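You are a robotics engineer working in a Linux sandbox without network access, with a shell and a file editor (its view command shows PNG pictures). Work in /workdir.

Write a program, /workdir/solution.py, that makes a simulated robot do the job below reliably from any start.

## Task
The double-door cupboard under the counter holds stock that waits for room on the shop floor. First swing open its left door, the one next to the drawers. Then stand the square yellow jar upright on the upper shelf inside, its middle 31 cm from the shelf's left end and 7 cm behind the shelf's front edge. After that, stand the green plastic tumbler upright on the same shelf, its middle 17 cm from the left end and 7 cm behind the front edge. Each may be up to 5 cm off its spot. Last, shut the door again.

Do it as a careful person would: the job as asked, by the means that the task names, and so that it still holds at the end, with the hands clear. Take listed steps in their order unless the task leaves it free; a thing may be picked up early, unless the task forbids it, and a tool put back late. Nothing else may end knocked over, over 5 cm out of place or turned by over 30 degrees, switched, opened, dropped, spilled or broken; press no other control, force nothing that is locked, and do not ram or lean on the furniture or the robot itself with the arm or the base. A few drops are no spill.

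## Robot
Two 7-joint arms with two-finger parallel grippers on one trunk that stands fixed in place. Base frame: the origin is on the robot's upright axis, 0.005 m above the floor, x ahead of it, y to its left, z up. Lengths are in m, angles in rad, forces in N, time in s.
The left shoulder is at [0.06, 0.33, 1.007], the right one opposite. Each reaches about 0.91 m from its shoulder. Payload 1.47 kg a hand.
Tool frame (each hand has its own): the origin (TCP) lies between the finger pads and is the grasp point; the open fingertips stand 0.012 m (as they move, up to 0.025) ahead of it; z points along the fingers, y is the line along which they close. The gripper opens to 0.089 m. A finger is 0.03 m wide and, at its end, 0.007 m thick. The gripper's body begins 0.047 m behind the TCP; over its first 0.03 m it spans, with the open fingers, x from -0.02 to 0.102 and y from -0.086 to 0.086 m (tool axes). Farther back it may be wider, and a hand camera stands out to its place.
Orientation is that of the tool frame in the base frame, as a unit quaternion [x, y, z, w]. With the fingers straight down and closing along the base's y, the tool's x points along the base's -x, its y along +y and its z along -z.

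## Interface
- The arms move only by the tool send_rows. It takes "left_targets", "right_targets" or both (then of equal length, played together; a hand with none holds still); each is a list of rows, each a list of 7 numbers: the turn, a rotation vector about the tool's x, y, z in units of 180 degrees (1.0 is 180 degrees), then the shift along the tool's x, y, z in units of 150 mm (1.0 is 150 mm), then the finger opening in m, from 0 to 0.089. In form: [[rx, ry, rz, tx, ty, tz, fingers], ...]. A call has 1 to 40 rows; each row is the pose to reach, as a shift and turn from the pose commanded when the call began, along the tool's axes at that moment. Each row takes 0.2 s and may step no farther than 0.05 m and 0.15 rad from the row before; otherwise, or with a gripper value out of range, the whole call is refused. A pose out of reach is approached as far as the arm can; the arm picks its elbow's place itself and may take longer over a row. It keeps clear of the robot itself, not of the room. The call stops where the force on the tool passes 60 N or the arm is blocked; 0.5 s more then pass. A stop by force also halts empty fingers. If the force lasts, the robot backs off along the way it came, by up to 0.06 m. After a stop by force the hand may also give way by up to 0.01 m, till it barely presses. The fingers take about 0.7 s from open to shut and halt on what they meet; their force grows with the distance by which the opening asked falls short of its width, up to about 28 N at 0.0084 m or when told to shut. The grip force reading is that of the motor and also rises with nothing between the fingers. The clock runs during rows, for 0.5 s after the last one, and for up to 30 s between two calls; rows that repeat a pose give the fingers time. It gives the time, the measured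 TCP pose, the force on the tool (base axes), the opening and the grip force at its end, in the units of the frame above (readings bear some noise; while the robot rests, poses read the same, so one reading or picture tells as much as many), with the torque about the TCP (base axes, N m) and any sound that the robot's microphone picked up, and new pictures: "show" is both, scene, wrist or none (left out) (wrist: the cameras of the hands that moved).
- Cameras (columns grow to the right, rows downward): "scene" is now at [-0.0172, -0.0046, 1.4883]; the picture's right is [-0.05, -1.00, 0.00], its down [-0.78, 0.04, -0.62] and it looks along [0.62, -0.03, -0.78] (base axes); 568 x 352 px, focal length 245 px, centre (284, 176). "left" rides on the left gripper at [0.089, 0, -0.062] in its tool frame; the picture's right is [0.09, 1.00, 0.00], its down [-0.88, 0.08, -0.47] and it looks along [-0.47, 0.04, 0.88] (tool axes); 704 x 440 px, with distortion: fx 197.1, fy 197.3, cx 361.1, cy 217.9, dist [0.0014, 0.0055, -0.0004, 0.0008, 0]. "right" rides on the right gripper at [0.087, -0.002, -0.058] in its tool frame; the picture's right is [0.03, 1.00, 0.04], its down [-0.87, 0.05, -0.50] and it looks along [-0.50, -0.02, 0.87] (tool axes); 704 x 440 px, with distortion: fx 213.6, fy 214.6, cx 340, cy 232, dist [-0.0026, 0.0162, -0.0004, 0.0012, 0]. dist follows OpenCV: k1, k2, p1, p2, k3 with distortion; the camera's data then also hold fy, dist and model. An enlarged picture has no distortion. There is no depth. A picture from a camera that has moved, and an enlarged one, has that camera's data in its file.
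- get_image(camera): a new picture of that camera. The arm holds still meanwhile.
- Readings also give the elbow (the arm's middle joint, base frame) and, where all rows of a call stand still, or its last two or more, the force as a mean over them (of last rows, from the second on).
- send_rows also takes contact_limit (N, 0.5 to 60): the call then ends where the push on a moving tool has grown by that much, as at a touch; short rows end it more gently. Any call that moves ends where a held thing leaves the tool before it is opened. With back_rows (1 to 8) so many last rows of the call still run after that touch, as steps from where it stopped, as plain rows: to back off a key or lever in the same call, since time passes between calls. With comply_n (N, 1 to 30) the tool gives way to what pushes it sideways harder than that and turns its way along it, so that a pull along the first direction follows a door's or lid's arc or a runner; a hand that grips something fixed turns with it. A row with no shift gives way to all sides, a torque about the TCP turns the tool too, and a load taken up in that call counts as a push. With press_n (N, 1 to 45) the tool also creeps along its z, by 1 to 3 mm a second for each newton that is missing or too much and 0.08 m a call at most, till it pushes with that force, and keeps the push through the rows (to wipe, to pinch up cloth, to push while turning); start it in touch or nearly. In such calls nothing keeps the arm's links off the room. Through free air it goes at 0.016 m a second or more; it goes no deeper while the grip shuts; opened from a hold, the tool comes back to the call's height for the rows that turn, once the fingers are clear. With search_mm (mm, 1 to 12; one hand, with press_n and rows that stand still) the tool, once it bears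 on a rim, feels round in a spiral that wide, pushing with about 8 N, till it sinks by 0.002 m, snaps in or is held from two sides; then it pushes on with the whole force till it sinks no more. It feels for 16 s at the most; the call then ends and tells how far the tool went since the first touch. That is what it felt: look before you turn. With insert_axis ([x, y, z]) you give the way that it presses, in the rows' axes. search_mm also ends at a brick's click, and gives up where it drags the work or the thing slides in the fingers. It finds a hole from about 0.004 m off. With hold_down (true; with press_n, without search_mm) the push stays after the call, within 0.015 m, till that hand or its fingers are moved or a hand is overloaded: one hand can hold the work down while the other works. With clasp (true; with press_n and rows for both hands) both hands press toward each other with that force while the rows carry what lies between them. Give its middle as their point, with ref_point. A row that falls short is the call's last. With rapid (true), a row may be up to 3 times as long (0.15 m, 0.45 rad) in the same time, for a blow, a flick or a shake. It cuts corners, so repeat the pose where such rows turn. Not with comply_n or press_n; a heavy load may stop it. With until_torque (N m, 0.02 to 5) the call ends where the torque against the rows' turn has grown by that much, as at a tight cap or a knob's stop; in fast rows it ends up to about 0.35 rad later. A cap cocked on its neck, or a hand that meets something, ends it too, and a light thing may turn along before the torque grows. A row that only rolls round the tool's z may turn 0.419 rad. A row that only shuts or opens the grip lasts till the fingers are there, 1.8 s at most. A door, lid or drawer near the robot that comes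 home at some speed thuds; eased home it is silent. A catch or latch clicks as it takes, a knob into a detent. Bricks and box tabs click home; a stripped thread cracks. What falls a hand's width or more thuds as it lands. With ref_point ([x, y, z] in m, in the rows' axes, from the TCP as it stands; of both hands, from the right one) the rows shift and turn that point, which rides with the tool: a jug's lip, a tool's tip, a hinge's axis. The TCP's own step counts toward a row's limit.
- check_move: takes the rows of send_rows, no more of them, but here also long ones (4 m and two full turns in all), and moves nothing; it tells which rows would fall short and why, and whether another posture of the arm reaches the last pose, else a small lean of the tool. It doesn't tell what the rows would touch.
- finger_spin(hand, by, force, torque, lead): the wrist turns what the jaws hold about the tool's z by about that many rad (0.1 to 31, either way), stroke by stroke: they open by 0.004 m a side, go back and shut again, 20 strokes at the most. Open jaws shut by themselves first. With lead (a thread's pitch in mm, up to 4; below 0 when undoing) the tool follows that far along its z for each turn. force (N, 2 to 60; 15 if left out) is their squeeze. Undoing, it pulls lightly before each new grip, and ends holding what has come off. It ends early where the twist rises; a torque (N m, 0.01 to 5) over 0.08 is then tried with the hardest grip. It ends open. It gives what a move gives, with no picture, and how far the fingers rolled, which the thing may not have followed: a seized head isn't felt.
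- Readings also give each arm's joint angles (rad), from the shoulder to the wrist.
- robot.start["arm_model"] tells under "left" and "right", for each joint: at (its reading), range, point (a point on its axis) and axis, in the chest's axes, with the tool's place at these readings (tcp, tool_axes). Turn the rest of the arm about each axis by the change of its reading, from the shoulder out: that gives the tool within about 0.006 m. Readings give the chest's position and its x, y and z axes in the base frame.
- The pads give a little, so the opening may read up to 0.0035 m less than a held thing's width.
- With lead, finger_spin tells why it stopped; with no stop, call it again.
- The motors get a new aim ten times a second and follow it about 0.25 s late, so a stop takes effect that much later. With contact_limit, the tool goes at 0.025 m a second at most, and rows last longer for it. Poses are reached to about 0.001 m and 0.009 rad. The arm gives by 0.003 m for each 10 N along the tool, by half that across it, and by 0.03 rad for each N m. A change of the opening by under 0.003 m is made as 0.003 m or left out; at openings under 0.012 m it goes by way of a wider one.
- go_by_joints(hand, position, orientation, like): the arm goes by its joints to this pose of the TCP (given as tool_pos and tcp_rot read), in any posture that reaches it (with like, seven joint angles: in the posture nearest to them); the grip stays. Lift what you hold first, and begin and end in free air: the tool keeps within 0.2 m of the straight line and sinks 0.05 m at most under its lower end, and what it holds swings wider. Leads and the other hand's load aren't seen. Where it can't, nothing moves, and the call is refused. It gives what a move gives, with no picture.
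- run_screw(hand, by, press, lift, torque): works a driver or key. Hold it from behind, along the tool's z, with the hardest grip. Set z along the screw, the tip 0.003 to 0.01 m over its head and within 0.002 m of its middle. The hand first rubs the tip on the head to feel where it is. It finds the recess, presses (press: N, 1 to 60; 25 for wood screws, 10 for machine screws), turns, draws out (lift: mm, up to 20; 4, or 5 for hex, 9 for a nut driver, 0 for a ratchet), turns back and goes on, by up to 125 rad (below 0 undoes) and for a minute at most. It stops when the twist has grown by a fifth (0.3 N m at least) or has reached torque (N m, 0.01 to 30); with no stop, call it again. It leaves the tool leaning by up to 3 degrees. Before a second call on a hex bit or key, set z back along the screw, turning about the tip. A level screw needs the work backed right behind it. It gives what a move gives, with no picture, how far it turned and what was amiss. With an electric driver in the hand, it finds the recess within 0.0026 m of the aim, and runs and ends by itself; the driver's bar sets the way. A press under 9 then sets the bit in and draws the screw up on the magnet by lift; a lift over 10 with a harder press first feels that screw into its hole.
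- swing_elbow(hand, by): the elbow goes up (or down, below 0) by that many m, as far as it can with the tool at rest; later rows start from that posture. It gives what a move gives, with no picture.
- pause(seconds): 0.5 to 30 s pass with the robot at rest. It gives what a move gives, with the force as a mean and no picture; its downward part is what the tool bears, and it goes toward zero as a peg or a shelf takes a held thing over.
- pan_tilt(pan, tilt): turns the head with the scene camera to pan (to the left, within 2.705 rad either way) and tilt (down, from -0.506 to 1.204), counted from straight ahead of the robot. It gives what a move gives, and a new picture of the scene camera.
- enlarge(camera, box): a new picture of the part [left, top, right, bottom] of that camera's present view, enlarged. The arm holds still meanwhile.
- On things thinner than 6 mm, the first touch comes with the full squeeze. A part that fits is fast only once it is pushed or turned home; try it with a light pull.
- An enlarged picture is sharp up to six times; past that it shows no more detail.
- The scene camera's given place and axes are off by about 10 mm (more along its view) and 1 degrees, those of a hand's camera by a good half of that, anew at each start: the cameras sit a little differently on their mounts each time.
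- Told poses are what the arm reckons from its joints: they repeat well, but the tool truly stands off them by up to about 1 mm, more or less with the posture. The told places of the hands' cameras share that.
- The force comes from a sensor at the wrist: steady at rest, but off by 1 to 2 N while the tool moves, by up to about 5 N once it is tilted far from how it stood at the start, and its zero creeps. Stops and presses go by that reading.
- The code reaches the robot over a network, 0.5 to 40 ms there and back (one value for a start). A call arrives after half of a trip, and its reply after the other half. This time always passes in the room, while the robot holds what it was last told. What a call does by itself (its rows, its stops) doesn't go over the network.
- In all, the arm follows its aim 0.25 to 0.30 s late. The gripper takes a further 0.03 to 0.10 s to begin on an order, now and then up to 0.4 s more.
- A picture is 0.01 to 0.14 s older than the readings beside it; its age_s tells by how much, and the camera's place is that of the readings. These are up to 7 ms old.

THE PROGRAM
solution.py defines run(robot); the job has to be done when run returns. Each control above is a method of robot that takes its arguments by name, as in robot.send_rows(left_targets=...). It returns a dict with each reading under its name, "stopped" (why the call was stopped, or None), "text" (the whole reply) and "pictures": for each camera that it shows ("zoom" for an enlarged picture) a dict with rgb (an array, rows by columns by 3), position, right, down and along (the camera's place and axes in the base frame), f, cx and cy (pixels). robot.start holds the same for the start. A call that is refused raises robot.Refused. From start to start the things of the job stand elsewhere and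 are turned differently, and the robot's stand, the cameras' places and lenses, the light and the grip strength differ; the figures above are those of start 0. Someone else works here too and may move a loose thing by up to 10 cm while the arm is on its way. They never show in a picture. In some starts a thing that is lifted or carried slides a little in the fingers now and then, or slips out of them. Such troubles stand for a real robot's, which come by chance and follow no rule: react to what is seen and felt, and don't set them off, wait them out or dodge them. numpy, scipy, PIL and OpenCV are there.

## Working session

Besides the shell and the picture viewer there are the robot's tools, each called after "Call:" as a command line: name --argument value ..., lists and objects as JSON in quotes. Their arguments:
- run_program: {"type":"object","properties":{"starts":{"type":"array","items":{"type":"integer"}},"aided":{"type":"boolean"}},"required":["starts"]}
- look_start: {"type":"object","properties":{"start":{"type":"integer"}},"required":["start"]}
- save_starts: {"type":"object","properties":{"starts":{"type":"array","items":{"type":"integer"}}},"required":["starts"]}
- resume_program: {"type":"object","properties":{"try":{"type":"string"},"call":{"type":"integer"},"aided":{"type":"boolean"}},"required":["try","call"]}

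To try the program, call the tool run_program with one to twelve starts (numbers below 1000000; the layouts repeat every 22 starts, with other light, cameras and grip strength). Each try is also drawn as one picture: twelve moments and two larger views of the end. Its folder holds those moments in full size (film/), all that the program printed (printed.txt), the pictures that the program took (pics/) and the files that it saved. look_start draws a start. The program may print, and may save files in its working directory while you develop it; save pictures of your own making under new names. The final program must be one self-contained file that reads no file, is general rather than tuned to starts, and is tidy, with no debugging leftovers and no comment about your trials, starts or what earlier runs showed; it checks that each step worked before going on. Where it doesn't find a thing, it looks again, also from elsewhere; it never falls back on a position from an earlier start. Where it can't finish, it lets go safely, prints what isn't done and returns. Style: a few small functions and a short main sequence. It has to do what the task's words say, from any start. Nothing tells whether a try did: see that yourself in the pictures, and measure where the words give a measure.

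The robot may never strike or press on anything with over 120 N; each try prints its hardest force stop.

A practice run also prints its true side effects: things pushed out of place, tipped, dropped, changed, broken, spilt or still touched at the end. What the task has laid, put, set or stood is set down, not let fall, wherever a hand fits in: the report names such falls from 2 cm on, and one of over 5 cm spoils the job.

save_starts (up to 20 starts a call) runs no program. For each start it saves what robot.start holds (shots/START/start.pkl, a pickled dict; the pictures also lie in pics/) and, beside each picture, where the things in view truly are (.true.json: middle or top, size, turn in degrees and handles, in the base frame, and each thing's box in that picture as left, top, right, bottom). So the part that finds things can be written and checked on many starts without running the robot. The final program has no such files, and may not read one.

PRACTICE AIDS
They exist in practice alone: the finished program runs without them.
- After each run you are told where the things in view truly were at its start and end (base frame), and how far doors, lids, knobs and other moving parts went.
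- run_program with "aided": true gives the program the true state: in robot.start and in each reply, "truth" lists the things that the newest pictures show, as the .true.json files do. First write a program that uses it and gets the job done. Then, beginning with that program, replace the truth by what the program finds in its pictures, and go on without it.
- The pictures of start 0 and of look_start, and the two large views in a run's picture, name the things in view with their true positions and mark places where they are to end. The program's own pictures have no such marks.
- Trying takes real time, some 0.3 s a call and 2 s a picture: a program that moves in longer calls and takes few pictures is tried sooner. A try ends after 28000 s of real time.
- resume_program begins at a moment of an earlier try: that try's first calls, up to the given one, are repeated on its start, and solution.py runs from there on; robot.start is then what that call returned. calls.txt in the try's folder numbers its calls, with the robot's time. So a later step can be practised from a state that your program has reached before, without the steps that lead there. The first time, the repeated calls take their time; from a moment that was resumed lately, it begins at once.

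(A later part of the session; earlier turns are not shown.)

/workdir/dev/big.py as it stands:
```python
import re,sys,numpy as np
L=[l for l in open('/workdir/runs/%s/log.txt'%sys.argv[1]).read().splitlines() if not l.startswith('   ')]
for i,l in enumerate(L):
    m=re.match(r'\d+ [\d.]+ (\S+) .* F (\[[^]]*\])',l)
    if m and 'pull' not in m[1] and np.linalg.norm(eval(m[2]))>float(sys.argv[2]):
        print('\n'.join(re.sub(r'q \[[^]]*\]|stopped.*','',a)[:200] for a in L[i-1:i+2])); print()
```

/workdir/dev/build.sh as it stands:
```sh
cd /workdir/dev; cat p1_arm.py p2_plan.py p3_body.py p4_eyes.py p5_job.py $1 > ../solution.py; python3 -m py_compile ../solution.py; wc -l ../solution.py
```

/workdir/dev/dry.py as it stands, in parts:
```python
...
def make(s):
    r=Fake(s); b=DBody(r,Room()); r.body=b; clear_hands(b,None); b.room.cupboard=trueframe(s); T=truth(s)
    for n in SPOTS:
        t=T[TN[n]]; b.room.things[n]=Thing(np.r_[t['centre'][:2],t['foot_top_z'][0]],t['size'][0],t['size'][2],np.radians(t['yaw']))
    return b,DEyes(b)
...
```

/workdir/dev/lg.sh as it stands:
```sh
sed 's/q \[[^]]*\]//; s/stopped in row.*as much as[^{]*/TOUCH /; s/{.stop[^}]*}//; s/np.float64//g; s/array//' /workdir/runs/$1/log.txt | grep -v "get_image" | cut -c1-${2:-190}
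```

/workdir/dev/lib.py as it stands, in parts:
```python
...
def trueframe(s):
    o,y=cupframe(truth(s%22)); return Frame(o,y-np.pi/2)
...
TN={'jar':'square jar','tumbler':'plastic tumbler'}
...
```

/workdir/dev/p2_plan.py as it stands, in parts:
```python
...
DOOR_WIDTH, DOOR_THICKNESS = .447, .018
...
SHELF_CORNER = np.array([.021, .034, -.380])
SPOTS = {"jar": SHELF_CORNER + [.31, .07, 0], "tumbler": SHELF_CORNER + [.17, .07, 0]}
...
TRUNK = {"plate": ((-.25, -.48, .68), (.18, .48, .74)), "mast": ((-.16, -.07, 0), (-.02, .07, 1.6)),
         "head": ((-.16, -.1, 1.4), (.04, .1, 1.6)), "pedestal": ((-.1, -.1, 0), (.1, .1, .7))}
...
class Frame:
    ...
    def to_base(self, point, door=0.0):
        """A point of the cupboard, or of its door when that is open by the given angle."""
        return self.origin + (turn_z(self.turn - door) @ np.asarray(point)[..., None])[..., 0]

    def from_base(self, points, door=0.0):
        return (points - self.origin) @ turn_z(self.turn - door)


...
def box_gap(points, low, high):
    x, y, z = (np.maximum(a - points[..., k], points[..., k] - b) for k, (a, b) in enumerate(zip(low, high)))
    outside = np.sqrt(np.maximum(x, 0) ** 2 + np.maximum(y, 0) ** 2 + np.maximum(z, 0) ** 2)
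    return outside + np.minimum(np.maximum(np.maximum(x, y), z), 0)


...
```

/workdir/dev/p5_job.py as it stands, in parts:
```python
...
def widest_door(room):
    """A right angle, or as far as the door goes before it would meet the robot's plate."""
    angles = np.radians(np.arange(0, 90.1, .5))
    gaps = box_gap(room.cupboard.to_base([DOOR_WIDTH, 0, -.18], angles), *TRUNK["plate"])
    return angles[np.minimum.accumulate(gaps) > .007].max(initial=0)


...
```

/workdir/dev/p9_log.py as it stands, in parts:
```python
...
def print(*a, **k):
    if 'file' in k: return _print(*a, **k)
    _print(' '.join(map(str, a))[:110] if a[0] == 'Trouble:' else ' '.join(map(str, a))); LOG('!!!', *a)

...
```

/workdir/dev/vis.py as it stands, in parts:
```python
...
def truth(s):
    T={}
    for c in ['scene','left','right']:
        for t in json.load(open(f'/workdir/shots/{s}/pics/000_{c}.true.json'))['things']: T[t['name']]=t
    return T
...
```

```bash
cd /workdir/dev; sh lg.sh 022_start70 170 | grep -v "follow\|route\|fit_thing" | sed 's/door [0-9.]* //' | sed -n '/^175 /,/^186 /p' | cut -c1-150; echo; sh lg.sh 022_start99 200 | sed 's/door [0-9.]* s \[[^]]*\] t[0-9]*//' | grep -E " t(1[0-9]|2[0-9])$" | cut -c1-150;  python3 big.py 022_start99 9 | cut -c1-170; sh lg.sh 022_start84 | grep "locate ('tumbler" | sed -n '9,16p'; python3 -c "
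from lib import *
print(trueframe(84))"
```

```text
175 267.6 stow/pick_up/trace/glide r [0.4893, -0.6022, 0.9888]  F [-0.8, 0.1, 0.1] o 0.0889 0.0    s [0.49, -0.614, 0.969] t0 p [0.644, -0.548, 0.963]
    locate ('jar', (([ 0.49 , -0.616,  0.905]), (0.0865), (0.1255), (4.5))) 1.1s
177 269.8 pick_up/grasp/grasp/set_fingers r [0.4893, -0.6023, 0.989]  F [-0.7, 0.0, 0.2] o 0.0851 27.6    s [0.49, -0.614, 0.969] t0 p [0.644, -0.548,
178 271.9 stow/pick_up/trace/glide r [0.4891, -0.6038, 1.0592]  F [-0.6, 0.1, -7.6] o 0.0856 27.8    s [0.49, -0.615, 1.017] t0 p [0.644, -0.548, 0.96
    bare_share jar 1.00
!!! Trouble: the jar has slipped
    over_free_place True
180 277.9 unload/set_down/shift/glide r [0.4888, -0.6038, 1.011]  F [-0.5, 0.1, -4.0] o 0.0856 27.1  TOUCH 
181 279.0 unload/set_down/shift/glide r [0.4888, -0.6042, 1.011]  F [-0.8, 0.2, -3.1] o 0.0856 28.6  TOUCH 
182 280.3 clear_hands/unload/set_down/set_fingers r [0.4889, -0.6043, 1.0113]  F [-0.6, 0.0, 0.2] o 0.0889 0.0    s [0.49, -0.615, 0.969] t0 p [0.644,
183 284.5 clear_hands/unload/shift/glide r [0.4817, -0.5244, 1.0513]  F [-0.6, -0.1, 0.0] o 0.0889 0.1    s [0.49, -0.615, 0.969] t0 p [0.644, -0.548,
    locate ('jar', (([ 0.49 , -0.617,  0.905]), (0.0861), (0.1256), (4.1))) 0.8s
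185 287.4 clear_hands/travel/go r [0.5276, -0.4458, 1.1361]  F [-0.9, 0.0, 0.1] o 0.0889 0.0  dq 0.01   s [0.49, -0.615, 0.969] t0 p [0.644, -0.548, 0
186 289.2 clear_hands/travel/go r [0.4239, -0.3299, 1.1903]  F [-0.7, 0.3, 0.6] o 0.0889 0.1  dq 0.01   s [0.49, -0.615, 0.969] t0 p [0.644, -0.548, 0

249 372.7 carry/travel/trace/glide r [0.6031, -0.0802, 0.7736]  F [-0.6, 1.4, -0.6] o 0.0803 27.6     p [0.612, -0.077, 0.746] t13
251 373.7 carry/travel/trace/glide r [0.5873, -0.0802, 0.8043]  F [-0.4, 1.3, -0.7] o 0.0803 27.6     p [0.593, -0.074, 0.777] t21
252 374.7 carry/travel/trace/go r [0.5886, -0.0807, 0.8046]  F [-0.2, 0.9, -1.1] o 0.0803 27.2  dq 0.02    p [0.595, -0.075, 0.777] t21
254 376.0 carry/travel/trace/glide r [0.5754, -0.0746, 0.854]  F [0.2, 1.0, -0.9] o 0.0803 27.0     p [0.581, -0.065, 0.827] t27
256 377.4 carry/travel/trace/glide r [0.5604, -0.0727, 0.9193]  F [-0.2, 1.2, -0.6] o 0.0803 27.7     p [0.566, -0.061, 0.893] t29
257 378.4 carry/travel/trace/go r [0.5609, -0.0729, 0.9202]  F [-0.5, 1.2, -0.6] o 0.0803 27.5  dq 0.04    p [0.566, -0.061, 0.894] t29
259 379.8 carry/travel/trace/glide r [0.5678, -0.1185, 0.9722]  F [-0.5, 1.3, -0.7] o 0.0796 25.8     p [0.576, -0.106, 0.947] t28
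260 380.6 carry/travel/trace/go r [0.5678, -0.1174, 0.9723]  F [-0.7, 1.2, -0.8] o 0.0796 25.8  dq 0.17    p [0.576, -0.105, 0.947] t28
262 382.0 carry/travel/trace/glide r [0.5647, -0.1644, 1.0287]  F [-0.6, 1.5, -1.2] o 0.0796 25.5     p [0.575, -0.153, 1.003] t24
263 383.1 carry/travel/trace/go r [0.5658, -0.1654, 1.0288]  F [-0.7, 1.5, -0.7] o 0.0796 25.6  dq 0.07    p [0.576, -0.154, 1.004] t24
265 384.5 carry/travel/trace/glide r [0.5542, -0.2151, 1.0814]  F [-0.7, 1.3, -1.1] o 0.0796 25.6     p [0.568, -0.205, 1.057] t18
70 137.7 pick_up/grasp/shift/glide r [0.5207, -0.5194, 1.0085]  F [-0.6, 0.7, -0.8] o 0.0889 0.1    door 90.3 s [0.525, -0.511, 0.956] t0 p [0.766, -0.173, 0.958] t0
71 139.1 stow/pick_up/grasp/set_fingers r [0.5215, -0.5203, 1.0169]  F [-1.2, 0.4, 13.5] o 0.068 26.9    door 90.3 s [0.528, -0.508, 0.956] t0 p [0.766, -0.173, 0.958] t0
72 140.2 stow/pick_up/trace/glide r [0.52, -0.5197, 1.0328]  F [-0.9, 0.8, -4.1] o 0.068 27.4    door 90.3 s [0.526, -0.507, 0.971] t1 p [0.766, -0.173, 0.958] t0

    locate ('tumbler', (([0.785, 0.022, 0.9  ]), (0.0766), (0.1194), (-33.9))) 0.3s
    locate ('tumbler', (([0.784, 0.023, 0.9  ]), (0.0765), (0.1199), (-54.6))) 0.3s
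    locate ('tumbler', (([0.784, 0.022, 0.9  ]), (0.0765), (0.1191), (-80.8))) 0.8s
    locate ('tumbler', (([0.784, 0.024, 0.9  ]), (0.0764), (0.118), (-78.5))) 0.3s
    locate ('tumbler', (([0.854, 0.063, 0.9  ]), (0.0766), (0.1178), (-12.5))) 0.4s
    locate ('tumbler', (([0.853, 0.062, 0.9  ]), (0.0767), (0.119), (-72.6))) 0.9s
    locate ('tumbler', (([0.855, 0.062, 0.9  ]), (0.0769), (0.1195), (-58.6))) 0.3s
    locate ('tumbler', (([0.854, 0.062, 0.9  ]), (0.0769), (0.1192), (-59.0))) 0.4s
Frame(origin=array([0.586, 0.385, 0.903]), turn=np.float64(-1.6394868267078873))
```

```bash
cd /workdir/dev && mkdir -p bak22 && cp p?_*.py bak22/ && sh build.sh && cat > unused.py <<'EOF'
import ast,re
s=open('/workdir/solution.py').read(); t=ast.parse(s)
names=set()
for n in ast.walk(t):
    if isinstance(n,(ast.FunctionDef,ast.ClassDef)): names.add(n.name)
    if isinstance(n,(ast.Import,ast.ImportFrom)): names|={a.asname or a.name for a in n.names}
    if isinstance(n,ast.Name) and isinstance(n.ctx,ast.Store) and n.id.isupper(): names.add(n.id)
    if isinstance(n,ast.Attribute) and isinstance(n.ctx,ast.Store): names.add(n.attr)
print('unused',[n for n in names if len(re.findall(r'\b%s\b'%n,s))<2])
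for f in ast.walk(t):
    if isinstance(f,ast.FunctionDef):
        st={n.id for n in ast.walk(f) if isinstance(n,ast.Name) and isinstance(n.ctx,ast.Store)}|{a.arg for a in f.args.args}
        ld={n.id for n in ast.walk(f) if isinstance(n,ast.Name) and isinstance(n.ctx,ast.Load)}
        if st-ld-{'_','self'}: print(f.name,st-ld-{'_','self'})
        if f.end_lineno-f.lineno>24: print('long',f.name,f.end_lineno-f.lineno)
print('long lines',[i+1 for i,l in enumerate(s.splitlines()) if len(l)>120])
print([l for l in s.splitlines() if re.search(r'truth|open\(|pickle|print\(|start \d|trial',l)])
EOF
python3 unused.py; grep -n "#" ../solution.py | cut -c1-150
```

```text
1273 ../solution.py
unused ['run']
long route 33
long lines []
['            print("Trouble:", trouble)', '        print("Not done:", "; ".join(title for title, _ in steps))']
19:# The arm's links as capsules: (joints that move it, one end, other end, radius),
20:# measured from the shoulder with the arm folded as in FOLDED.
35:# The gripper's body and camera as balls in the tool frame: (x, y, z, radius).
92:# ---------------------------------------------------------------- the room
99:# Boxes (low corner, high corner) in the base frame, the cupboard frame and the door's frame.
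187:# ---------------------------------------------------------------- planning
201:    back: tuple = (0.0,)           # how far the TCP stays behind each point, along the fingers
202:    firm: tuple = (30, 30, .5)     # how much the pitch, level jaws and the heading matter
203:    steady: float = 20.0           # how much it matters that the tool doesn't turn
205:    door: np.ndarray = None        # the door's angle at each point, if it moves
206:    touch: tuple = ()              # the obstacles that the fingers may touch
207:    frame: np.ndarray = None       # the axes in which heading and pitch count, if not the base's
354:# ---------------------------------------------------------------- moving
357:GIVE = .00025  # m that the arm yields for each newton
371:    balls: list          # its shape, in the tool frame
372:    rim: np.ndarray      # points along its rim, in the tool frame
373:    bare: float = 0.0    # the share of those points where the hand's camera doesn't see it
486:# ---------------------------------------------------------------- seeing
491:# Straight edges of the shut cupboard: (kind, one end, other end).
502:# Where things may stand: the counter top and the front of the shelf.
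505:# The strength of each kind of edge, from the log colours before, on and after it.
664:# Each thing as convex parts made of rings: (share of its height, share of its width, roundness).
669:# A thing on its side: its tilt, and the height of its foot's middle as a share of its width.
900:# ---------------------------------------------------------------- the door
1003:# ---------------------------------------------------------------- the jar and the tumbler
1197:# ---------------------------------------------------------------- the job
```

Call:
run_program --starts '[110,111,112,113,114,115,116,117,118,119,120]'

```text
start 110: the program ran to its end; ended at 297 s after 171 calls; force stops 0; side effects: none; picture: runs/023_start110/film.png
truly, at the start (base frame, m): left double base unit door middle [0.615, -0.09, 0.506], turned to 0.0 degrees (shut 0.0, open 108.0); square jar middle [0.698, -0.315, 0.954], turned -97.0 degrees; plastic tumbler middle [0.695, 0.005, 0.948], turned -4.0 degrees
truly, at the end (base frame, m): left double base unit door middle [0.615, -0.09, 0.506], turned to -0.0 degrees (shut 0.0, open 108.0); square jar middle [0.703, -0.204, 0.574], turned -92.0 degrees; plastic tumbler middle [0.713, -0.065, 0.568], turned -31.0 degrees
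truly, parts that move: left double base unit door turns from 0 (shut) to 108 (open) degrees: 0 at the start, 0 to 72.7 on the way, -0 at the end; right double base unit door turns from 0 (shut) to 108 (open) degrees: 0 at the start, 0 to 0 on the way, 0 at the end; shop scale tare button slides from 0 (shut) to 2 (open) mm: -0 at the start, -0 to -0 on the way, -0 at the end
Trouble: the jar is no longer where it was

start 111: the program ran to its end; ended at 268 s after 168 calls; force stops 0; side effects: none; picture: runs/023_start111/film.png
truly, at the start (base frame, m): left double base unit door middle [0.564, -0.063, 0.516], turned to 0.0 degrees (shut 0.0, open 108.0); square jar middle [0.673, -0.348, 0.964], turned -33.0 degrees; plastic tumbler middle [0.706, -0.002, 0.963], turned -82.0 degrees
truly, at the end (base frame, m): left double base unit door middle [0.564, -0.063, 0.516], turned to -0.0 degrees (shut 0.0, open 108.0); square jar middle [0.572, -0.204, 0.584], turned -40.0 degrees; plastic tumbler middle [0.66, -0.094, 0.583], turned -157.0 degrees; shop scale tare button middle [0.418, -0.683, 0.969], slid to -0.0 (shut 0.0, open 0.002)
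truly, parts that move: left double base unit door turns from 0 (shut) to 108 (open) degrees: 0 at the start, 0 to 90.1 on the way, -0 at the end; shop scale tare button slides from 0 (shut) to 2 (open) mm: -0 at the start, -0 to -0 on the way, -0 at the end; right double base unit door turns from 0 (shut) to 108 (open) degrees: 0 at the start, 0 to 0 on the way, 0 at the end

start 112: the program ran to its end; ended at 258 s after 167 calls; force stops 0; side effects: none; picture: runs/023_start112/film.png
truly, at the start (base frame, m): left double base unit door middle [0.634, -0.102, 0.516], turned to 0.0 degrees (shut 0.0, open 108.0); square jar middle [0.758, -0.498, 0.968], turned -121.0 degrees; plastic tumbler middle [0.683, -0.139, 0.965], turned 47.0 degrees
truly, at the end (base frame, m): left double base unit door middle [0.634, -0.102, 0.516], turned to -0.0 degrees (shut 0.0, open 108.0); square jar middle [0.626, -0.245, 0.588], turned -131.0 degrees; top double base unit shelf top [0.685, -0.464, 0.526], turned -134.0 degrees; plastic tumbler middle [0.725, -0.145, 0.585], turned -21.0 degrees; shop scale tare button middle [0.428, -0.701, 0.97], slid to -0.0 (shut 0.0, open 0.002)
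truly, parts that move: left double base unit door turns from 0 (shut) to 108 (open) degrees: 0 at the start, 0 to 90.1 on the way, -0 at the end; shop scale tare button slides from 0 (shut) to 2 (open) mm: -0 at the start, -0 to -0 on the way, -0 at the end; right double base unit door turns from 0 (shut) to 108 (open) degrees: 0 at the start, 0 to 0 on the way, 0 at the end; spray bottle trigger turns from 0 (shut) to 20 (open) degrees: -0 at the start, -0 to -0 on the way, -0 at the end

start 113: the program ran to its end; ended at 266 s after 174 calls; force stops 0; side effects: none; picture: runs/023_start113/film.png
truly, at the start (base frame, m): left double base unit door middle [0.665, -0.261, 0.511], turned to 0.0 degrees (shut 0.0, open 108.0); square jar middle [0.681, -0.632, 0.961], turned 65.0 degrees; plastic tumbler middle [0.735, -0.416, 0.953], turned 169.0 degrees
truly, at the end (base frame, m): left double base unit door middle [0.665, -0.261, 0.511], turned to -0.0 degrees (shut 0.0, open 108.0); square jar middle [0.666, -0.405, 0.581], turned 50.0 degrees; top double base unit shelf top [0.734, -0.62, 0.521], turned -131.0 degrees; plastic tumbler middle [0.759, -0.301, 0.573], turned 122.0 degrees
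truly, parts that move: left double base unit door turns from 0 (shut) to 108 (open) degrees: 0 at the start, 0 to 90.3 on the way, -0 at the end; right double base unit door turns from 0 (shut) to 108 (open) degrees: 0 at the start, 0 to 0 on the way, 0 at the end; shop scale tare button slides from 0 (shut) to 2 (open) mm: -0 at the start, -0 to -0 on the way, -0 at the end

start 114: the program ran to its end; ended at 349 s after 228 calls; force stops 0; side effects: none; picture: runs/023_start114/film.png
truly, at the start (base frame, m): left double base unit door middle [0.617, -0.414, 0.517], turned to 0.0 degrees (shut 0.0, open 108.0); square jar middle [0.457, -0.806, 0.969], turned -152.0 degrees; plastic tumbler middle [0.644, -0.548, 0.963], turned -31.0 degrees
truly, at the end (base frame, m): left double base unit door middle [0.617, -0.414, 0.517], turned to -0.0 degrees (shut 0.0, open 108.0); square jar middle [0.603, -0.558, 0.589], turned 128.0 degrees; top double base unit shelf top [0.648, -0.778, 0.527], turned -137.0 degrees; plastic tumbler middle [0.706, -0.462, 0.583], turned -74.0 degrees
truly, parts that move: left double base unit door turns from 0 (shut) to 108 (open) degrees: 0 at the start, 0 to 90.5 on the way, -0 at the end; right double base unit door turns from 0 (shut) to 108 (open) degrees: 0 at the start, 0 to 0 on the way, 0 at the end; shop scale tare button slides from 0 (shut) to 2 (open) mm: -0 at the start, -0 to -0 on the way, -0 at the end

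start 115: the program ran to its end; ended at 272 s after 183 calls; force stops 0; side effects: none; picture: runs/023_start115/film.png
truly, at the start (base frame, m): left double base unit door middle [0.648, -0.224, 0.509], turned to 0.0 degrees (shut 0.0, open 108.0); square jar middle [0.622, -0.502, 0.958], turned -142.0 degrees; plastic tumbler middle [0.797, -0.138, 0.952], turned 119.0 degrees
truly, at the end (base frame, m): left double base unit door middle [0.648, -0.224, 0.509], turned to -0.0 degrees (shut 0.0, open 108.0); square jar middle [0.641, -0.365, 0.578], turned 137.0 degrees; top double base unit shelf top [0.703, -0.585, 0.519], turned -133.0 degrees; plastic tumbler middle [0.739, -0.263, 0.572], turned 51.0 degrees
truly, parts that move: left double base unit door turns from 0 (shut) to 108 (open) degrees: 0 at the start, 0 to 90.1 on the way, -0 at the end; right double base unit door turns from 0 (shut) to 108 (open) degrees: 0 at the start, 0 to 0 on the way, 0 at the end; shop scale tare button slides from 0 (shut) to 2 (open) mm: -0 at the start, -0 to -0 on the way, -0 at the end; top drawer slides from 0 (shut) to 475 (open) mm: 0 at the start, 0 to 0 on the way, 0 at the end

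start 116: the program ran to its end; ended at 281 s after 169 calls; force stops 0; side effects: none; picture: runs/023_start116/film.png
truly, at the start (base frame, m): left double base unit door middle [0.696, -0.04, 0.513], turned to 0.0 degrees (shut 0.0, open 108.0); square jar middle [0.747, -0.076, 0.966], turned -152.0 degrees; plastic tumbler middle [0.889, 0.029, 0.958], turned -172.0 degrees
truly, at the end (base frame, m): left double base unit door middle [0.696, -0.04, 0.513], turned to -0.0 degrees (shut 0.0, open 108.0); square jar middle [0.801, -0.137, 0.586], turned -171.0 degrees; plastic tumbler middle [0.789, 0.001, 0.578], turned 163.0 degrees
truly, parts that move: left double base unit door turns from 0 (shut) to 108 (open) degrees: 0 at the start, 0 to 90 on the way, -0 at the end; right double base unit door turns from 0 (shut) to 108 (open) degrees: 0 at the start, 0 to 0 on the way, 0 at the end

start 117: the program ran to its end; ended at 262 s after 156 calls; force stops 0; side effects: none; picture: runs/023_start117/film.png
truly, at the start (base frame, m): left double base unit door middle [0.663, 0.183, 0.51], turned to 0.0 degrees (shut 0.0, open 108.0); square jar middle [0.843, -0.2, 0.956], turned -96.0 degrees; plastic tumbler middle [0.673, 0.318, 0.958], turned 32.0 degrees
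truly, at the end (base frame, m): left double base unit door middle [0.663, 0.183, 0.51], turned to -0.0 degrees (shut 0.0, open 108.0); square jar middle [0.744, 0.075, 0.576], turned -90.0 degrees; top double base unit shelf top [0.946, -0.048, 0.519], turned -91.0 degrees; plastic tumbler middle [0.759, 0.213, 0.578], turned 27.0 degrees
truly, parts that move: left double base unit door turns from 0 (shut) to 108 (open) degrees: 0 at the start, 0 to 89.9 on the way, -0 at the end; right double base unit door turns from 0 (shut) to 108 (open) degrees: 0 at the start, 0 to 0 on the way, 0 at the end; shop scale tare button slides from 0 (shut) to 2 (open) mm: -0 at the start, -0 to -0 on the way, -0 at the end

start 118: the program ran to its end; ended at 271 s after 178 calls; force stops 0; side effects: none; picture: runs/023_start118/film.png
truly, at the start (base frame, m): left double base unit door middle [0.625, -0.239, 0.506], turned to 0.0 degrees (shut 0.0, open 108.0); square jar middle [0.655, -0.555, 0.951], turned -73.0 degrees; plastic tumbler middle [0.767, -0.202, 0.946], turned -100.0 degrees
truly, at the end (base frame, m): left double base unit door middle [0.625, -0.239, 0.506], turned to -0.0 degrees (shut 0.0, open 108.0); square jar middle [0.623, -0.384, 0.571], turned -131.0 degrees; top double base unit shelf top [0.686, -0.6, 0.515], turned -133.0 degrees; plastic tumbler middle [0.719, -0.283, 0.566], turned -163.0 degrees
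truly, parts that move: left double base unit door turns from 0 (shut) to 108 (open) degrees: 0 at the start, 0 to 90.3 on the way, -0 at the end; right double base unit door turns from 0 (shut) to 108 (open) degrees: 0 at the start, 0 to 0 on the way, 0 at the end; shop scale tare button slides from 0 (shut) to 2 (open) mm: -0 at the start, -0 to -0 on the way, -0 at the end

start 119: the program ran to its end; ended at 274 s after 167 calls; force stops 0; side effects: none; picture: runs/023_start119/film.png
truly, at the start (base frame, m): left double base unit door middle [0.68, -0.045, 0.515], turned to 0.0 degrees (shut 0.0, open 108.0); square jar middle [0.88, -0.255, 0.965], turned -103.0 degrees; plastic tumbler middle [0.844, 0.137, 0.96], turned -9.0 degrees
truly, at the end (base frame, m): left double base unit door middle [0.68, -0.045, 0.515], turned to -0.0 degrees (shut 0.0, open 108.0); square jar middle [0.777, -0.148, 0.585], turned -84.0 degrees; top double base unit shelf top [0.974, -0.262, 0.524], turned -88.0 degrees; plastic tumbler middle [0.772, -0.011, 0.58], turned 9.0 degrees
truly, parts that move: left double base unit door turns from 0 (shut) to 108 (open) degrees: 0 at the start, 0 to 89.8 on the way, -0 at the end; right double base unit door turns from 0 (shut) to 108 (open) degrees: 0 at the start, 0 to 0 on the way, 0 at the end; shop scale tare button slides from 0 (shut) to 2 (open) mm: -0 at the start, -0 to -0 on the way, -0 at the end; top drawer slides from 0 (shut) to 475 (open) mm: 0 at the start, 0 to 0 on the way, 0 at the end

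start 120: the program ran to its end; ended at 277 s after 191 calls; force stops 0; side effects: none; picture: runs/023_start120/film.png
truly, at the start (base frame, m): left double base unit door middle [0.722, 0.035, 0.52], turned to 0.0 degrees (shut 0.0, open 108.0); square jar middle [0.794, -0.389, 0.966], turned 134.0 degrees; plastic tumbler middle [0.781, 0.019, 0.969], turned 49.0 degrees
truly, at the end (base frame, m): left double base unit door middle [0.722, 0.035, 0.52], turned to -0.0 degrees (shut 0.0, open 108.0); square jar middle [0.812, -0.075, 0.586], turned 77.0 degrees; top double base unit shelf top [0.998, -0.204, 0.53], turned -93.0 degrees; plastic tumbler middle [0.821, 0.063, 0.589], turned 75.0 degrees
truly, parts that move: left double base unit door turns from 0 (shut) to 108 (open) degrees: 0 at the start, 0 to 89.9 on the way, -0 at the end; right double base unit door turns from 0 (shut) to 108 (open) degrees: 0 at the start, 0 to 0 on the way, 0 at the end; shop scale tare button slides from 0 (shut) to 2 (open) mm: -0 at the start, -0 to -0 on the way, -0 at the end
```

View /workdir/runs/023_start114/film.png

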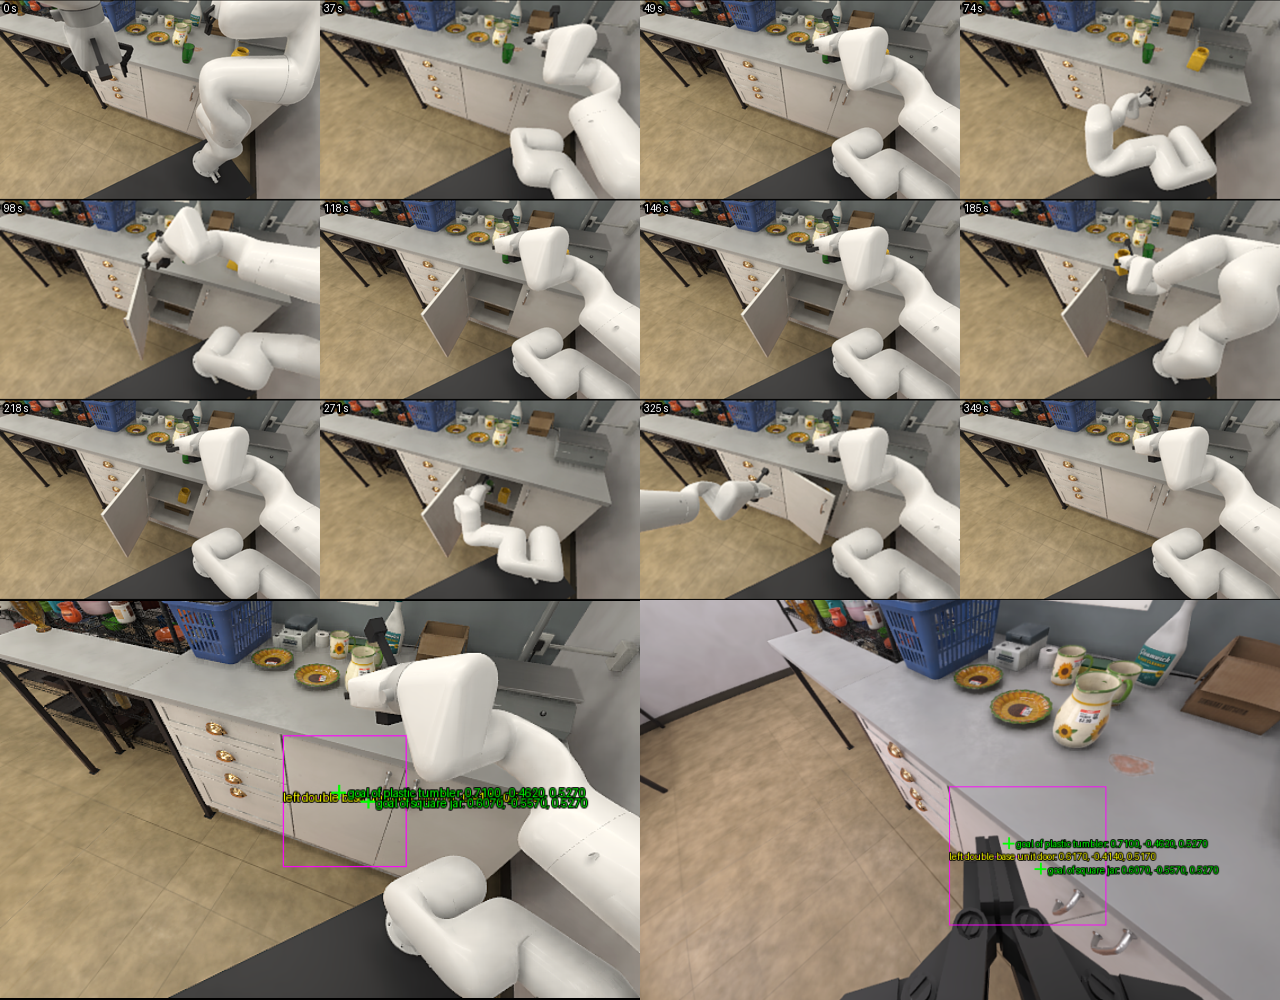

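```bash
cd /workdir/dev && ls ../runs/023_start114 ../runs/023_start114/film | head -50; cat > meas.py <<'EOF'
from lib import *
# end positions as told by the run's reply: start jar xyz tumbler xyz
for l in sys.stdin:
    a=l.split()
    if not a: continue
    s=int(a[0]); p=np.array(a[1:],float).reshape(2,3); T=trueframe(s); tt=truth(s%22)
    out='%d'%s
    for n,q in zip(SPOTS,p):
        d=T.from_base(q)-SHELF_CORNER
        out+='  %s: %.1f cm from left, %.1f behind, foot %+.0f mm, off %.1f cm'%(n,d[0]*100,d[1]*100,(d[2]-tt[TN[n]]['size'][2]/2)*1000,100*np.linalg.norm((T.from_base(q)-SPOTS[n])[:2]))
    print(out)
EOF
python3 meas.py <<'EOF'
110 0.703 -0.204 0.574 0.713 -0.065 0.568
111 0.572 -0.204 0.584 0.66 -0.094 0.583
112 0.626 -0.245 0.588 0.725 -0.145 0.585
113 0.666 -0.405 0.581 0.759 -0.301 0.573
114 0.603 -0.558 0.589 0.706 -0.462 0.583
115 0.641 -0.365 0.578 0.739 -0.263 0.572
116 0.801 -0.137 0.586 0.789 0.001 0.578
117 0.744 0.075 0.576 0.759 0.213 0.578
118 0.623 -0.384 0.571 0.719 -0.283 0.566
119 0.777 -0.148 0.585 0.772 -0.011 0.58
120 0.812 -0.075 0.586 0.821 0.063 0.589
EOF
```

```text
../runs/023_start114:
calls.txt
film
film.png
pics
printed.txt
solution.py

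../runs/023_start114/film:
00_0s.png
01_37s.png
02_49s.png
03_74s.png
04_98s.png
05_118s.png
06_146s.png
07_185s.png
08_218s.png
09_271s.png
10_325s.png
11_349s.png
110  jar: 31.2 cm from left, 7.0 behind, foot -1 mm, off 0.2 cm  tumbler: 17.3 cm from left, 7.1 behind, foot -0 mm, off 0.3 cm
111  jar: 30.8 cm from left, 7.0 behind, foot -0 mm, off 0.2 cm  tumbler: 16.8 cm from left, 7.0 behind, foot -1 mm, off 0.2 cm
112  jar: 31.1 cm from left, 6.9 behind, foot +1 mm, off 0.1 cm  tumbler: 17.0 cm from left, 7.0 behind, foot +1 mm, off 0.1 cm
113  jar: 31.1 cm from left, 7.1 behind, foot -0 mm, off 0.1 cm  tumbler: 17.1 cm from left, 7.2 behind, foot -1 mm, off 0.2 cm
114  jar: 31.1 cm from left, 7.1 behind, foot +0 mm, off 0.1 cm  tumbler: 17.0 cm from left, 7.0 behind, foot -0 mm, off 0.0 cm
115  jar: 31.0 cm from left, 6.7 behind, foot -0 mm, off 0.3 cm  tumbler: 16.8 cm from left, 6.7 behind, foot -1 mm, off 0.3 cm
116  jar: 30.9 cm from left, 7.1 behind, foot +0 mm, off 0.1 cm  tumbler: 17.1 cm from left, 7.2 behind, foot +0 mm, off 0.2 cm
117  jar: 30.9 cm from left, 5.9 behind, foot -0 mm, off 1.1 cm  tumbler: 17.1 cm from left, 7.1 behind, foot +0 mm, off 0.1 cm
118  jar: 31.2 cm from left, 7.1 behind, foot -0 mm, off 0.2 cm  tumbler: 17.2 cm from left, 7.4 behind, foot -1 mm, off 0.4 cm
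119  jar: 30.9 cm from left, 7.0 behind, foot -1 mm, off 0.1 cm  tumbler: 17.2 cm from left, 6.8 behind, foot -0 mm, off 0.3 cm
120  jar: 30.9 cm from left, 7.1 behind, foot -0 mm, off 0.1 cm  tumbler: 17.1 cm from left, 7.2 behind, foot +0 mm, off 0.2 cm
```

Call:
run_program --starts '[121,122,123,124,125,126,127,128,129,130,131]'

```text
start 121: the program ran to its end; ended at 273 s after 193 calls; force stops 0; side effects: none; picture: runs/024_start121/film.png
truly, at the start (base frame, m): left double base unit door middle [0.624, -0.203, 0.511], turned to 0.0 degrees (shut 0.0, open 108.0); square jar middle [0.617, -0.477, 0.956], turned 153.0 degrees; plastic tumbler middle [0.766, -0.173, 0.958], turned 92.0 degrees
truly, at the end (base frame, m): left double base unit door middle [0.624, -0.203, 0.511], turned to -0.0 degrees (shut 0.0, open 108.0); square jar middle [0.626, -0.346, 0.576], turned 50.0 degrees; top double base unit shelf top [0.698, -0.561, 0.52], turned -130.0 degrees; plastic tumbler middle [0.719, -0.237, 0.578], turned 28.0 degrees
truly, parts that move: left double base unit door turns from 0 (shut) to 108 (open) degrees: 0 at the start, 0 to 90 on the way, -0 at the end; right double base unit door turns from 0 (shut) to 108 (open) degrees: 0 at the start, 0 to 0 on the way, 0 at the end; shop scale tare button slides from 0 (shut) to 2 (open) mm: -0 at the start, -0 to -0 on the way, -0 at the end

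start 122: the program ran to its end; ended at 320 s after 186 calls; force stops 0; side effects: none; picture: runs/024_start122/film.png
truly, at the start (base frame, m): left double base unit door middle [0.54, -0.459, 0.519], turned to 0.0 degrees (shut 0.0, open 108.0); square jar middle [0.507, -0.808, 0.965], turned 130.0 degrees; plastic tumbler middle [0.663, -0.679, 0.96], turned 22.0 degrees
truly, at the end (base frame, m): left double base unit door middle [0.54, -0.459, 0.519], turned to -0.0 degrees (shut 0.0, open 108.0); square jar middle [0.546, -0.602, 0.585], turned 127.0 degrees; top double base unit shelf top [0.621, -0.815, 0.528], turned -129.0 degrees
truly, parts that move: left double base unit door turns from 0 (shut) to 108 (open) degrees: 0 at the start, 0 to 90.8 on the way, -0 at the end; right double base unit door turns from 0 (shut) to 108 (open) degrees: 0 at the start, 0 to 0 on the way, 0 at the end; shop scale tare button slides from 0 (shut) to 2 (open) mm: -0 at the start, -0 to -0 on the way, -0 at the end

start 123: the program ran to its end; ended at 417 s after 245 calls; force stops 0; side effects: none; picture: runs/024_start123/film.png
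truly, at the start (base frame, m): left double base unit door middle [0.713, -0.15, 0.512], turned to 0.0 degrees (shut 0.0, open 108.0); square jar middle [0.536, -0.522, 0.964], turned -47.0 degrees; plastic tumbler middle [0.661, -0.296, 0.955], turned 27.0 degrees
truly, at the end (base frame, m): left double base unit door middle [0.713, -0.15, 0.512], turned to -0.0 degrees (shut 0.0, open 108.0); square jar middle [0.708, -0.293, 0.584], turned -55.0 degrees; top double base unit shelf top [0.769, -0.511, 0.522], turned -133.0 degrees; plastic tumbler middle [0.805, -0.191, 0.575], turned -15.0 degrees
truly, parts that move: left double base unit door turns from 0 (shut) to 108 (open) degrees: 0 at the start, 0 to 90 on the way, -0 at the end; right double base unit door turns from 0 (shut) to 108 (open) degrees: 0 at the start, 0 to 0 on the way, 0 at the end; shop scale tare button slides from 0 (shut) to 2 (open) mm: -0 at the start, -0 to -0 on the way, -0 at the end
Trouble: stopped in row 4 (right hand): the held thing left the tool; the commanded pose is now the measured one
Trouble: the jar is no longer where it was

start 124: the program ran to its end; ended at 246 s after 161 calls; force stops 0; side effects: none; picture: runs/024_start124/film.png
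truly, at the start (base frame, m): left double base unit door middle [0.644, 0.011, 0.508], turned to 0.0 degrees (shut 0.0, open 108.0); square jar middle [0.734, -0.334, 0.956], turned -137.0 degrees; plastic tumbler middle [0.775, 0.156, 0.954], turned 13.0 degrees
truly, at the end (base frame, m): left double base unit door middle [0.644, 0.011, 0.508], turned to -0.0 degrees (shut 0.0, open 108.0); square jar middle [0.735, -0.1, 0.576], turned -176.0 degrees; top double base unit shelf top [0.924, -0.224, 0.518], turned -92.0 degrees; plastic tumbler middle [0.742, 0.04, 0.574], turned 19.0 degrees
truly, parts that move: left double base unit door turns from 0 (shut) to 108 (open) degrees: 0 at the start, 0 to 90.3 on the way, -0 at the end; right double base unit door turns from 0 (shut) to 108 (open) degrees: 0 at the start, 0 to 0 on the way, 0 at the end; shop scale tare button slides from 0 (shut) to 2 (open) mm: -0 at the start, -0 to -0 on the way, -0 at the end; top drawer slides from 0 (shut) to 475 (open) mm: 0 at the start, 0 to 0 on the way, 0 at the end

start 125: the program ran to its end; ended at 256 s after 164 calls; force stops 0; side effects: none; picture: runs/024_start125/film.png
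truly, at the start (base frame, m): left double base unit door middle [0.672, -0.036, 0.507], turned to 0.0 degrees (shut 0.0, open 108.0); square jar middle [0.662, -0.284, 0.954], turned 105.0 degrees; plastic tumbler middle [0.796, -0.147, 0.95], turned 31.0 degrees
truly, at the end (base frame, m): left double base unit door middle [0.672, -0.036, 0.507], turned to -0.0 degrees (shut 0.0, open 108.0); square jar middle [0.678, -0.18, 0.574], turned 124.0 degrees; top double base unit shelf top [0.751, -0.393, 0.516], turned -130.0 degrees; plastic tumbler middle [0.769, -0.072, 0.57], turned -13.0 degrees; shop scale tare button middle [0.52, -0.643, 0.96], slid to -0.0 (shut 0.0, open 0.002)
truly, parts that move: left double base unit door turns from 0 (shut) to 108 (open) degrees: 0 at the start, 0 to 90.1 on the way, -0 at the end; shop scale tare button slides from 0 (shut) to 2 (open) mm: -0 at the start, -0 to -0 on the way, -0 at the end; right double base unit door turns from 0 (shut) to 108 (open) degrees: 0 at the start, 0 to 0 on the way, 0 at the end

start 126: the program ran to its end; ended at 253 s after 176 calls; force stops 0; side effects: none; picture: runs/024_start126/film.png
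truly, at the start (base frame, m): left double base unit door middle [0.659, -0.027, 0.502], turned to 0.0 degrees (shut 0.0, open 108.0); square jar middle [0.692, -0.341, 0.948], turned -51.0 degrees; plastic tumbler middle [0.681, -0.112, 0.95], turned 20.0 degrees
truly, at the end (base frame, m): left double base unit door middle [0.659, -0.027, 0.502], turned to -0.0 degrees (shut 0.0, open 108.0); square jar middle [0.749, -0.142, 0.568], turned -89.0 degrees; top double base unit shelf top [0.928, -0.275, 0.512], turned -95.0 degrees; plastic tumbler middle [0.76, -0.002, 0.57], turned 67.0 degrees
truly, parts that move: left double base unit door turns from 0 (shut) to 108 (open) degrees: 0 at the start, 0 to 89.7 on the way, -0 at the end; right double base unit door turns from 0 (shut) to 108 (open) degrees: 0 at the start, 0 to 0 on the way, 0 at the end; shop scale tare button slides from 0 (shut) to 2 (open) mm: -0 at the start, -0 to -0 on the way, -0 at the end

start 127: the program ran to its end; ended at 380 s after 232 calls; force stops 0; side effects: none; picture: runs/024_start127/film.png
truly, at the start (base frame, m): left double base unit door middle [0.597, -0.266, 0.501], turned to 0.0 degrees (shut 0.0, open 108.0); square jar middle [0.427, -0.482, 0.949], turned -115.0 degrees; plastic tumbler middle [0.741, -0.162, 0.942], turned -62.0 degrees
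truly, at the end (base frame, m): left double base unit door middle [0.597, -0.266, 0.501], turned to -0.0 degrees (shut 0.0, open 108.0); square jar middle [0.585, -0.407, 0.569], turned 130.0 degrees; top double base unit shelf top [0.633, -0.629, 0.511], turned -136.0 degrees; plastic tumbler middle [0.686, -0.309, 0.562], turned -134.0 degrees
truly, parts that move: left double base unit door turns from 0 (shut) to 108 (open) degrees: 0 at the start, 0 to 89.7 on the way, -0 at the end; right double base unit door turns from 0 (shut) to 108 (open) degrees: 0 at the start, 0 to 0 on the way, 0 at the end; shop scale tare button slides from 0 (shut) to 2 (open) mm: -0 at the start, -0 to -0 on the way, -0 at the end; top drawer slides from 0 (shut) to 475 (open) mm: 0 at the start, 0 to 0 on the way, 0 at the end
Trouble: stopped in row 6 (right hand): the held thing left the tool; the commanded pose is now the measured one
Trouble: the tumbler has slipped

start 128: the program ran to its end; ended at 301 s after 199 calls; force stops 0; side effects: none; picture: runs/024_start128/film.png
truly, at the start (base frame, m): left double base unit door middle [0.58, 0.161, 0.513], turned to 0.0 degrees (shut 0.0, open 108.0); square jar middle [0.714, -0.235, 0.963], turned 165.0 degrees; plastic tumbler middle [0.785, 0.022, 0.961], turned 86.0 degrees
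truly, at the end (base frame, m): left double base unit door middle [0.58, 0.161, 0.513], turned to -0.0 degrees (shut 0.0, open 108.0); square jar middle [0.667, 0.045, 0.583], turned 176.0 degrees; top double base unit shelf top [0.852, -0.083, 0.522], turned -94.0 degrees; plastic tumbler middle [0.677, 0.187, 0.581], turned 106.0 degrees
truly, parts that move: left double base unit door turns from 0 (shut) to 108 (open) degrees: 0 at the start, 0 to 60 on the way, -0 at the end; right double base unit door turns from 0 (shut) to 108 (open) degrees: 0 at the start, 0 to 0 on the way, 0 at the end; shop scale tare button slides from 0 (shut) to 2 (open) mm: -0 at the start, -0 to -0 on the way, -0 at the end
Trouble: the tumbler is no longer where it was

start 129: the program ran to its end; ended at 276 s after 185 calls; force stops 0; side effects: none; picture: runs/024_start129/film.png
truly, at the start (base frame, m): left double base unit door middle [0.694, -0.066, 0.51], turned to 0.0 degrees (shut 0.0, open 108.0); square jar middle [0.785, -0.395, 0.955], turned -41.0 degrees; plastic tumbler middle [0.828, 0.065, 0.956], turned 87.0 degrees
truly, at the end (base frame, m): left double base unit door middle [0.694, -0.066, 0.51], turned to -0.0 degrees (shut 0.0, open 108.0); square jar middle [0.795, -0.167, 0.575], turned 8.0 degrees; plastic tumbler middle [0.788, -0.029, 0.576], turned 49.0 degrees
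truly, parts that move: left double base unit door turns from 0 (shut) to 108 (open) degrees: 0 at the start, 0 to 89.6 on the way, -0 at the end; right double base unit door turns from 0 (shut) to 108 (open) degrees: 0 at the start, 0 to 0 on the way, 0 at the end; shop scale tare button slides from 0 (shut) to 2 (open) mm: -0 at the start, -0 to -0 on the way, -0 at the end
Trouble: the jar is no longer where it was

start 130: the program ran to its end; ended at 238 s after 158 calls; force stops 0; side effects: none; picture: runs/024_start130/film.png
truly, at the start (base frame, m): left double base unit door middle [0.618, 0.377, 0.511], turned to 0.0 degrees (shut 0.0, open 108.0); square jar middle [0.813, 0.112, 0.958], turned -124.0 degrees; plastic tumbler middle [0.915, 0.259, 0.957], turned -99.0 degrees
truly, at the end (base frame, m): left double base unit door middle [0.618, 0.377, 0.511], turned to -0.0 degrees (shut 0.0, open 108.0); square jar middle [0.725, 0.276, 0.578], turned -88.0 degrees; top double base unit shelf top [0.921, 0.174, 0.521], turned -86.0 degrees; plastic tumbler middle [0.714, 0.416, 0.577], turned -85.0 degrees
truly, parts that move: left double base unit door turns from 0 (shut) to 108 (open) degrees: 0 at the start, 0 to 69.5 on the way, -0 at the end; right double base unit door turns from 0 (shut) to 108 (open) degrees: 0 at the start, 0 to 0 on the way, 0 at the end; shop scale tare button slides from 0 (shut) to 2 (open) mm: -0 at the start, -0 to -0 on the way, -0 at the end

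start 131: the program ran to its end; ended at 371 s after 216 calls; force stops 0; side effects: none; picture: runs/024_start131/film.png
truly, at the start (base frame, m): left double base unit door middle [0.628, 0.192, 0.507], turned to 0.0 degrees (shut 0.0, open 108.0); square jar middle [0.86, -0.032, 0.957], turned 93.0 degrees; plastic tumbler middle [0.766, 0.389, 0.955], turned -26.0 degrees
truly, at the end (base frame, m): left double base unit door middle [0.628, 0.192, 0.507], turned to -0.0 degrees (shut 0.0, open 108.0); square jar middle [0.729, 0.085, 0.577], turned 79.0 degrees; top double base unit shelf top [0.917, -0.032, 0.517], turned -90.0 degrees; plastic tumbler middle [0.724, 0.225, 0.575], turned -20.0 degrees
truly, parts that move: left double base unit door turns from 0 (shut) to 108 (open) degrees: 0 at the start, 0 to 77.7 on the way, -0 at the end; right double base unit door turns from 0 (shut) to 108 (open) degrees: 0 at the start, 0 to 0 on the way, 0 at the end; shop scale tare button slides from 0 (shut) to 2 (open) mm: -0 at the start, -0 to -0 on the way, -0 at the end; top drawer slides from 0 (shut) to 475 (open) mm: 0 at the start, 0 to 0 on the way, 0 at the end
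Trouble: the jar has slipped
Trouble: stopped in row 7 (left hand): the held thing left the tool; the commanded pose is now the measured one
```

```bash
cd /workdir/dev && python3 meas.py <<'EOF'
121 0.626 -0.346 0.576 0.719 -0.237 0.578
123 0.708 -0.293 0.584 0.805 -0.191 0.575
124 0.735 -0.1 0.576 0.742 0.04 0.574
125 0.678 -0.18 0.574 0.769 -0.072 0.57
126 0.749 -0.142 0.568 0.76 -0.002 0.57
127 0.585 -0.407 0.569 0.686 -0.309 0.562
128 0.667 0.045 0.583 0.677 0.187 0.581
129 0.795 -0.167 0.575 0.788 -0.029 0.576
130 0.725 0.276 0.578 0.714 0.416 0.577
131 0.729 0.085 0.577 0.724 0.225 0.575
EOF
ls ../runs/024_start122/pics | grep png | tail -8; head -c 600 ../runs/024_start131/calls.txt; echo; awk '{print $1,$2,$3,$4}' ../runs/024_start131/calls.txt | sed -n 10,48p | tr '\n' ';'; python3 -c "
from dry import *
b,e=make(21); print(np.degrees(widest_door(b.room)))
for a in (74,75,76,77,78,79,80): print(a, box_gap(b.room.cupboard.to_base([DOOR_WIDTH,0,-.18],np.radians(a)),*TRUNK['plate']).round(4))"
```

```text
121  jar: 31.0 cm from left, 7.0 behind, foot -0 mm, off 0.0 cm  tumbler: 16.7 cm from left, 7.0 behind, foot -0 mm, off 0.3 cm
123  jar: 31.1 cm from left, 6.9 behind, foot +1 mm, off 0.1 cm  tumbler: 17.0 cm from left, 7.0 behind, foot +0 mm, off 0.0 cm
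124  jar: 31.1 cm from left, 7.0 behind, foot -1 mm, off 0.1 cm  tumbler: 17.1 cm from left, 7.1 behind, foot -1 mm, off 0.2 cm
125  jar: 31.0 cm from left, 7.1 behind, foot -0 mm, off 0.1 cm  tumbler: 16.9 cm from left, 7.2 behind, foot -0 mm, off 0.2 cm
126  jar: 31.0 cm from left, 7.4 behind, foot -0 mm, off 0.4 cm  tumbler: 17.0 cm from left, 7.3 behind, foot -1 mm, off 0.3 cm
127  jar: 30.9 cm from left, 6.9 behind, foot -0 mm, off 0.1 cm  tumbler: 16.9 cm from left, 6.7 behind, foot +0 mm, off 0.3 cm
128  jar: 31.3 cm from left, 7.0 behind, foot -0 mm, off 0.3 cm  tumbler: 17.0 cm from left, 7.0 behind, foot -1 mm, off 0.0 cm
129  jar: 31.0 cm from left, 7.0 behind, foot -0 mm, off 0.0 cm  tumbler: 17.2 cm from left, 7.1 behind, foot -0 mm, off 0.2 cm
130  jar: 31.2 cm from left, 7.5 behind, foot -0 mm, off 0.5 cm  tumbler: 17.1 cm from left, 7.4 behind, foot +0 mm, off 0.4 cm
131  jar: 31.0 cm from left, 7.6 behind, foot -0 mm, off 0.6 cm  tumbler: 17.0 cm from left, 7.1 behind, foot -0 mm, off 0.1 cm
164_right.png
166_right.png
168_right.png
171_right.png
176_right.png
181_scene.png
200_scene.png
213_scene.png
1 3.5 s go_by_joints
2 4.4 s go_by_joints
3 7.4 s go_by_joints
4 8.7 s go_by_joints
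5 8.7 s get_image
6 8.7 s get_image
7 8.7 s get_image
8 15.0 s get_image
9 15.0 s get_image
10 15.0 s get_image
11 19.8 s get_image
12 24.9 s send_rows
13 27.2 s go_by_joints
14 29.0 s go_by_joints
15 29.0 s get_image
16 35.0 s send_rows
17 38.6 s send_rows
18 39.9 s send_rows
19 41.4 s send_rows
20 43.0 s send_rows
21 44.5 s send_rows
22 46.0 s send_rows
23 47.6 s send_rows
24 49.1 s send_rows
25 50.0 s go_by_joints
26 51.3 s send_rows
27 52.4 s send_rows
28 54.6 s go_by_joints
29 56.4 s go_by_joints
30 57.4 s
10 15.0 s get_image;11 19.8 s get_image;12 24.9 s send_rows;13 27.2 s go_by_joints;14 29.0 s go_by_joints;15 29.0 s get_image;16 35.0 s send_rows;17 38.6 s send_rows;18 39.9 s send_rows;19 41.4 s send_rows;20 43.0 s send_rows;21 44.5 s send_rows;22 46.0 s send_rows;23 47.6 s send_rows;24 49.1 s send_rows;25 50.0 s go_by_joints;26 51.3 s send_rows;27 52.4 s send_rows;28 54.6 s go_by_joints;29 56.4 s go_by_joints;30 57.4 s go_by_joints;31 57.4 s get_image;32 59.9 s send_rows;33 61.8 s go_by_joints;34 63.7 s go_by_joints;35 64.6 s go_by_joints;36 66.7 s send_rows;37 70.0 s send_rows;38 73.3 s send_rows;39 76.7 s send_rows;40 77.6 s send_rows;41 80.7 s go_by_joints;42 82.3 s go_by_joints;43 83.2 s go_by_joints;44 83.2 s get_image;45 86.2 s send_rows;46 87.5 s send_rows;47 87.5 s get_image;48 87.5 s get_image;75.0
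74 0.0095
75 0.0074
76 0.0054
77 0.0036
78 0.0019
79 0.0003
80 -0.0011
```

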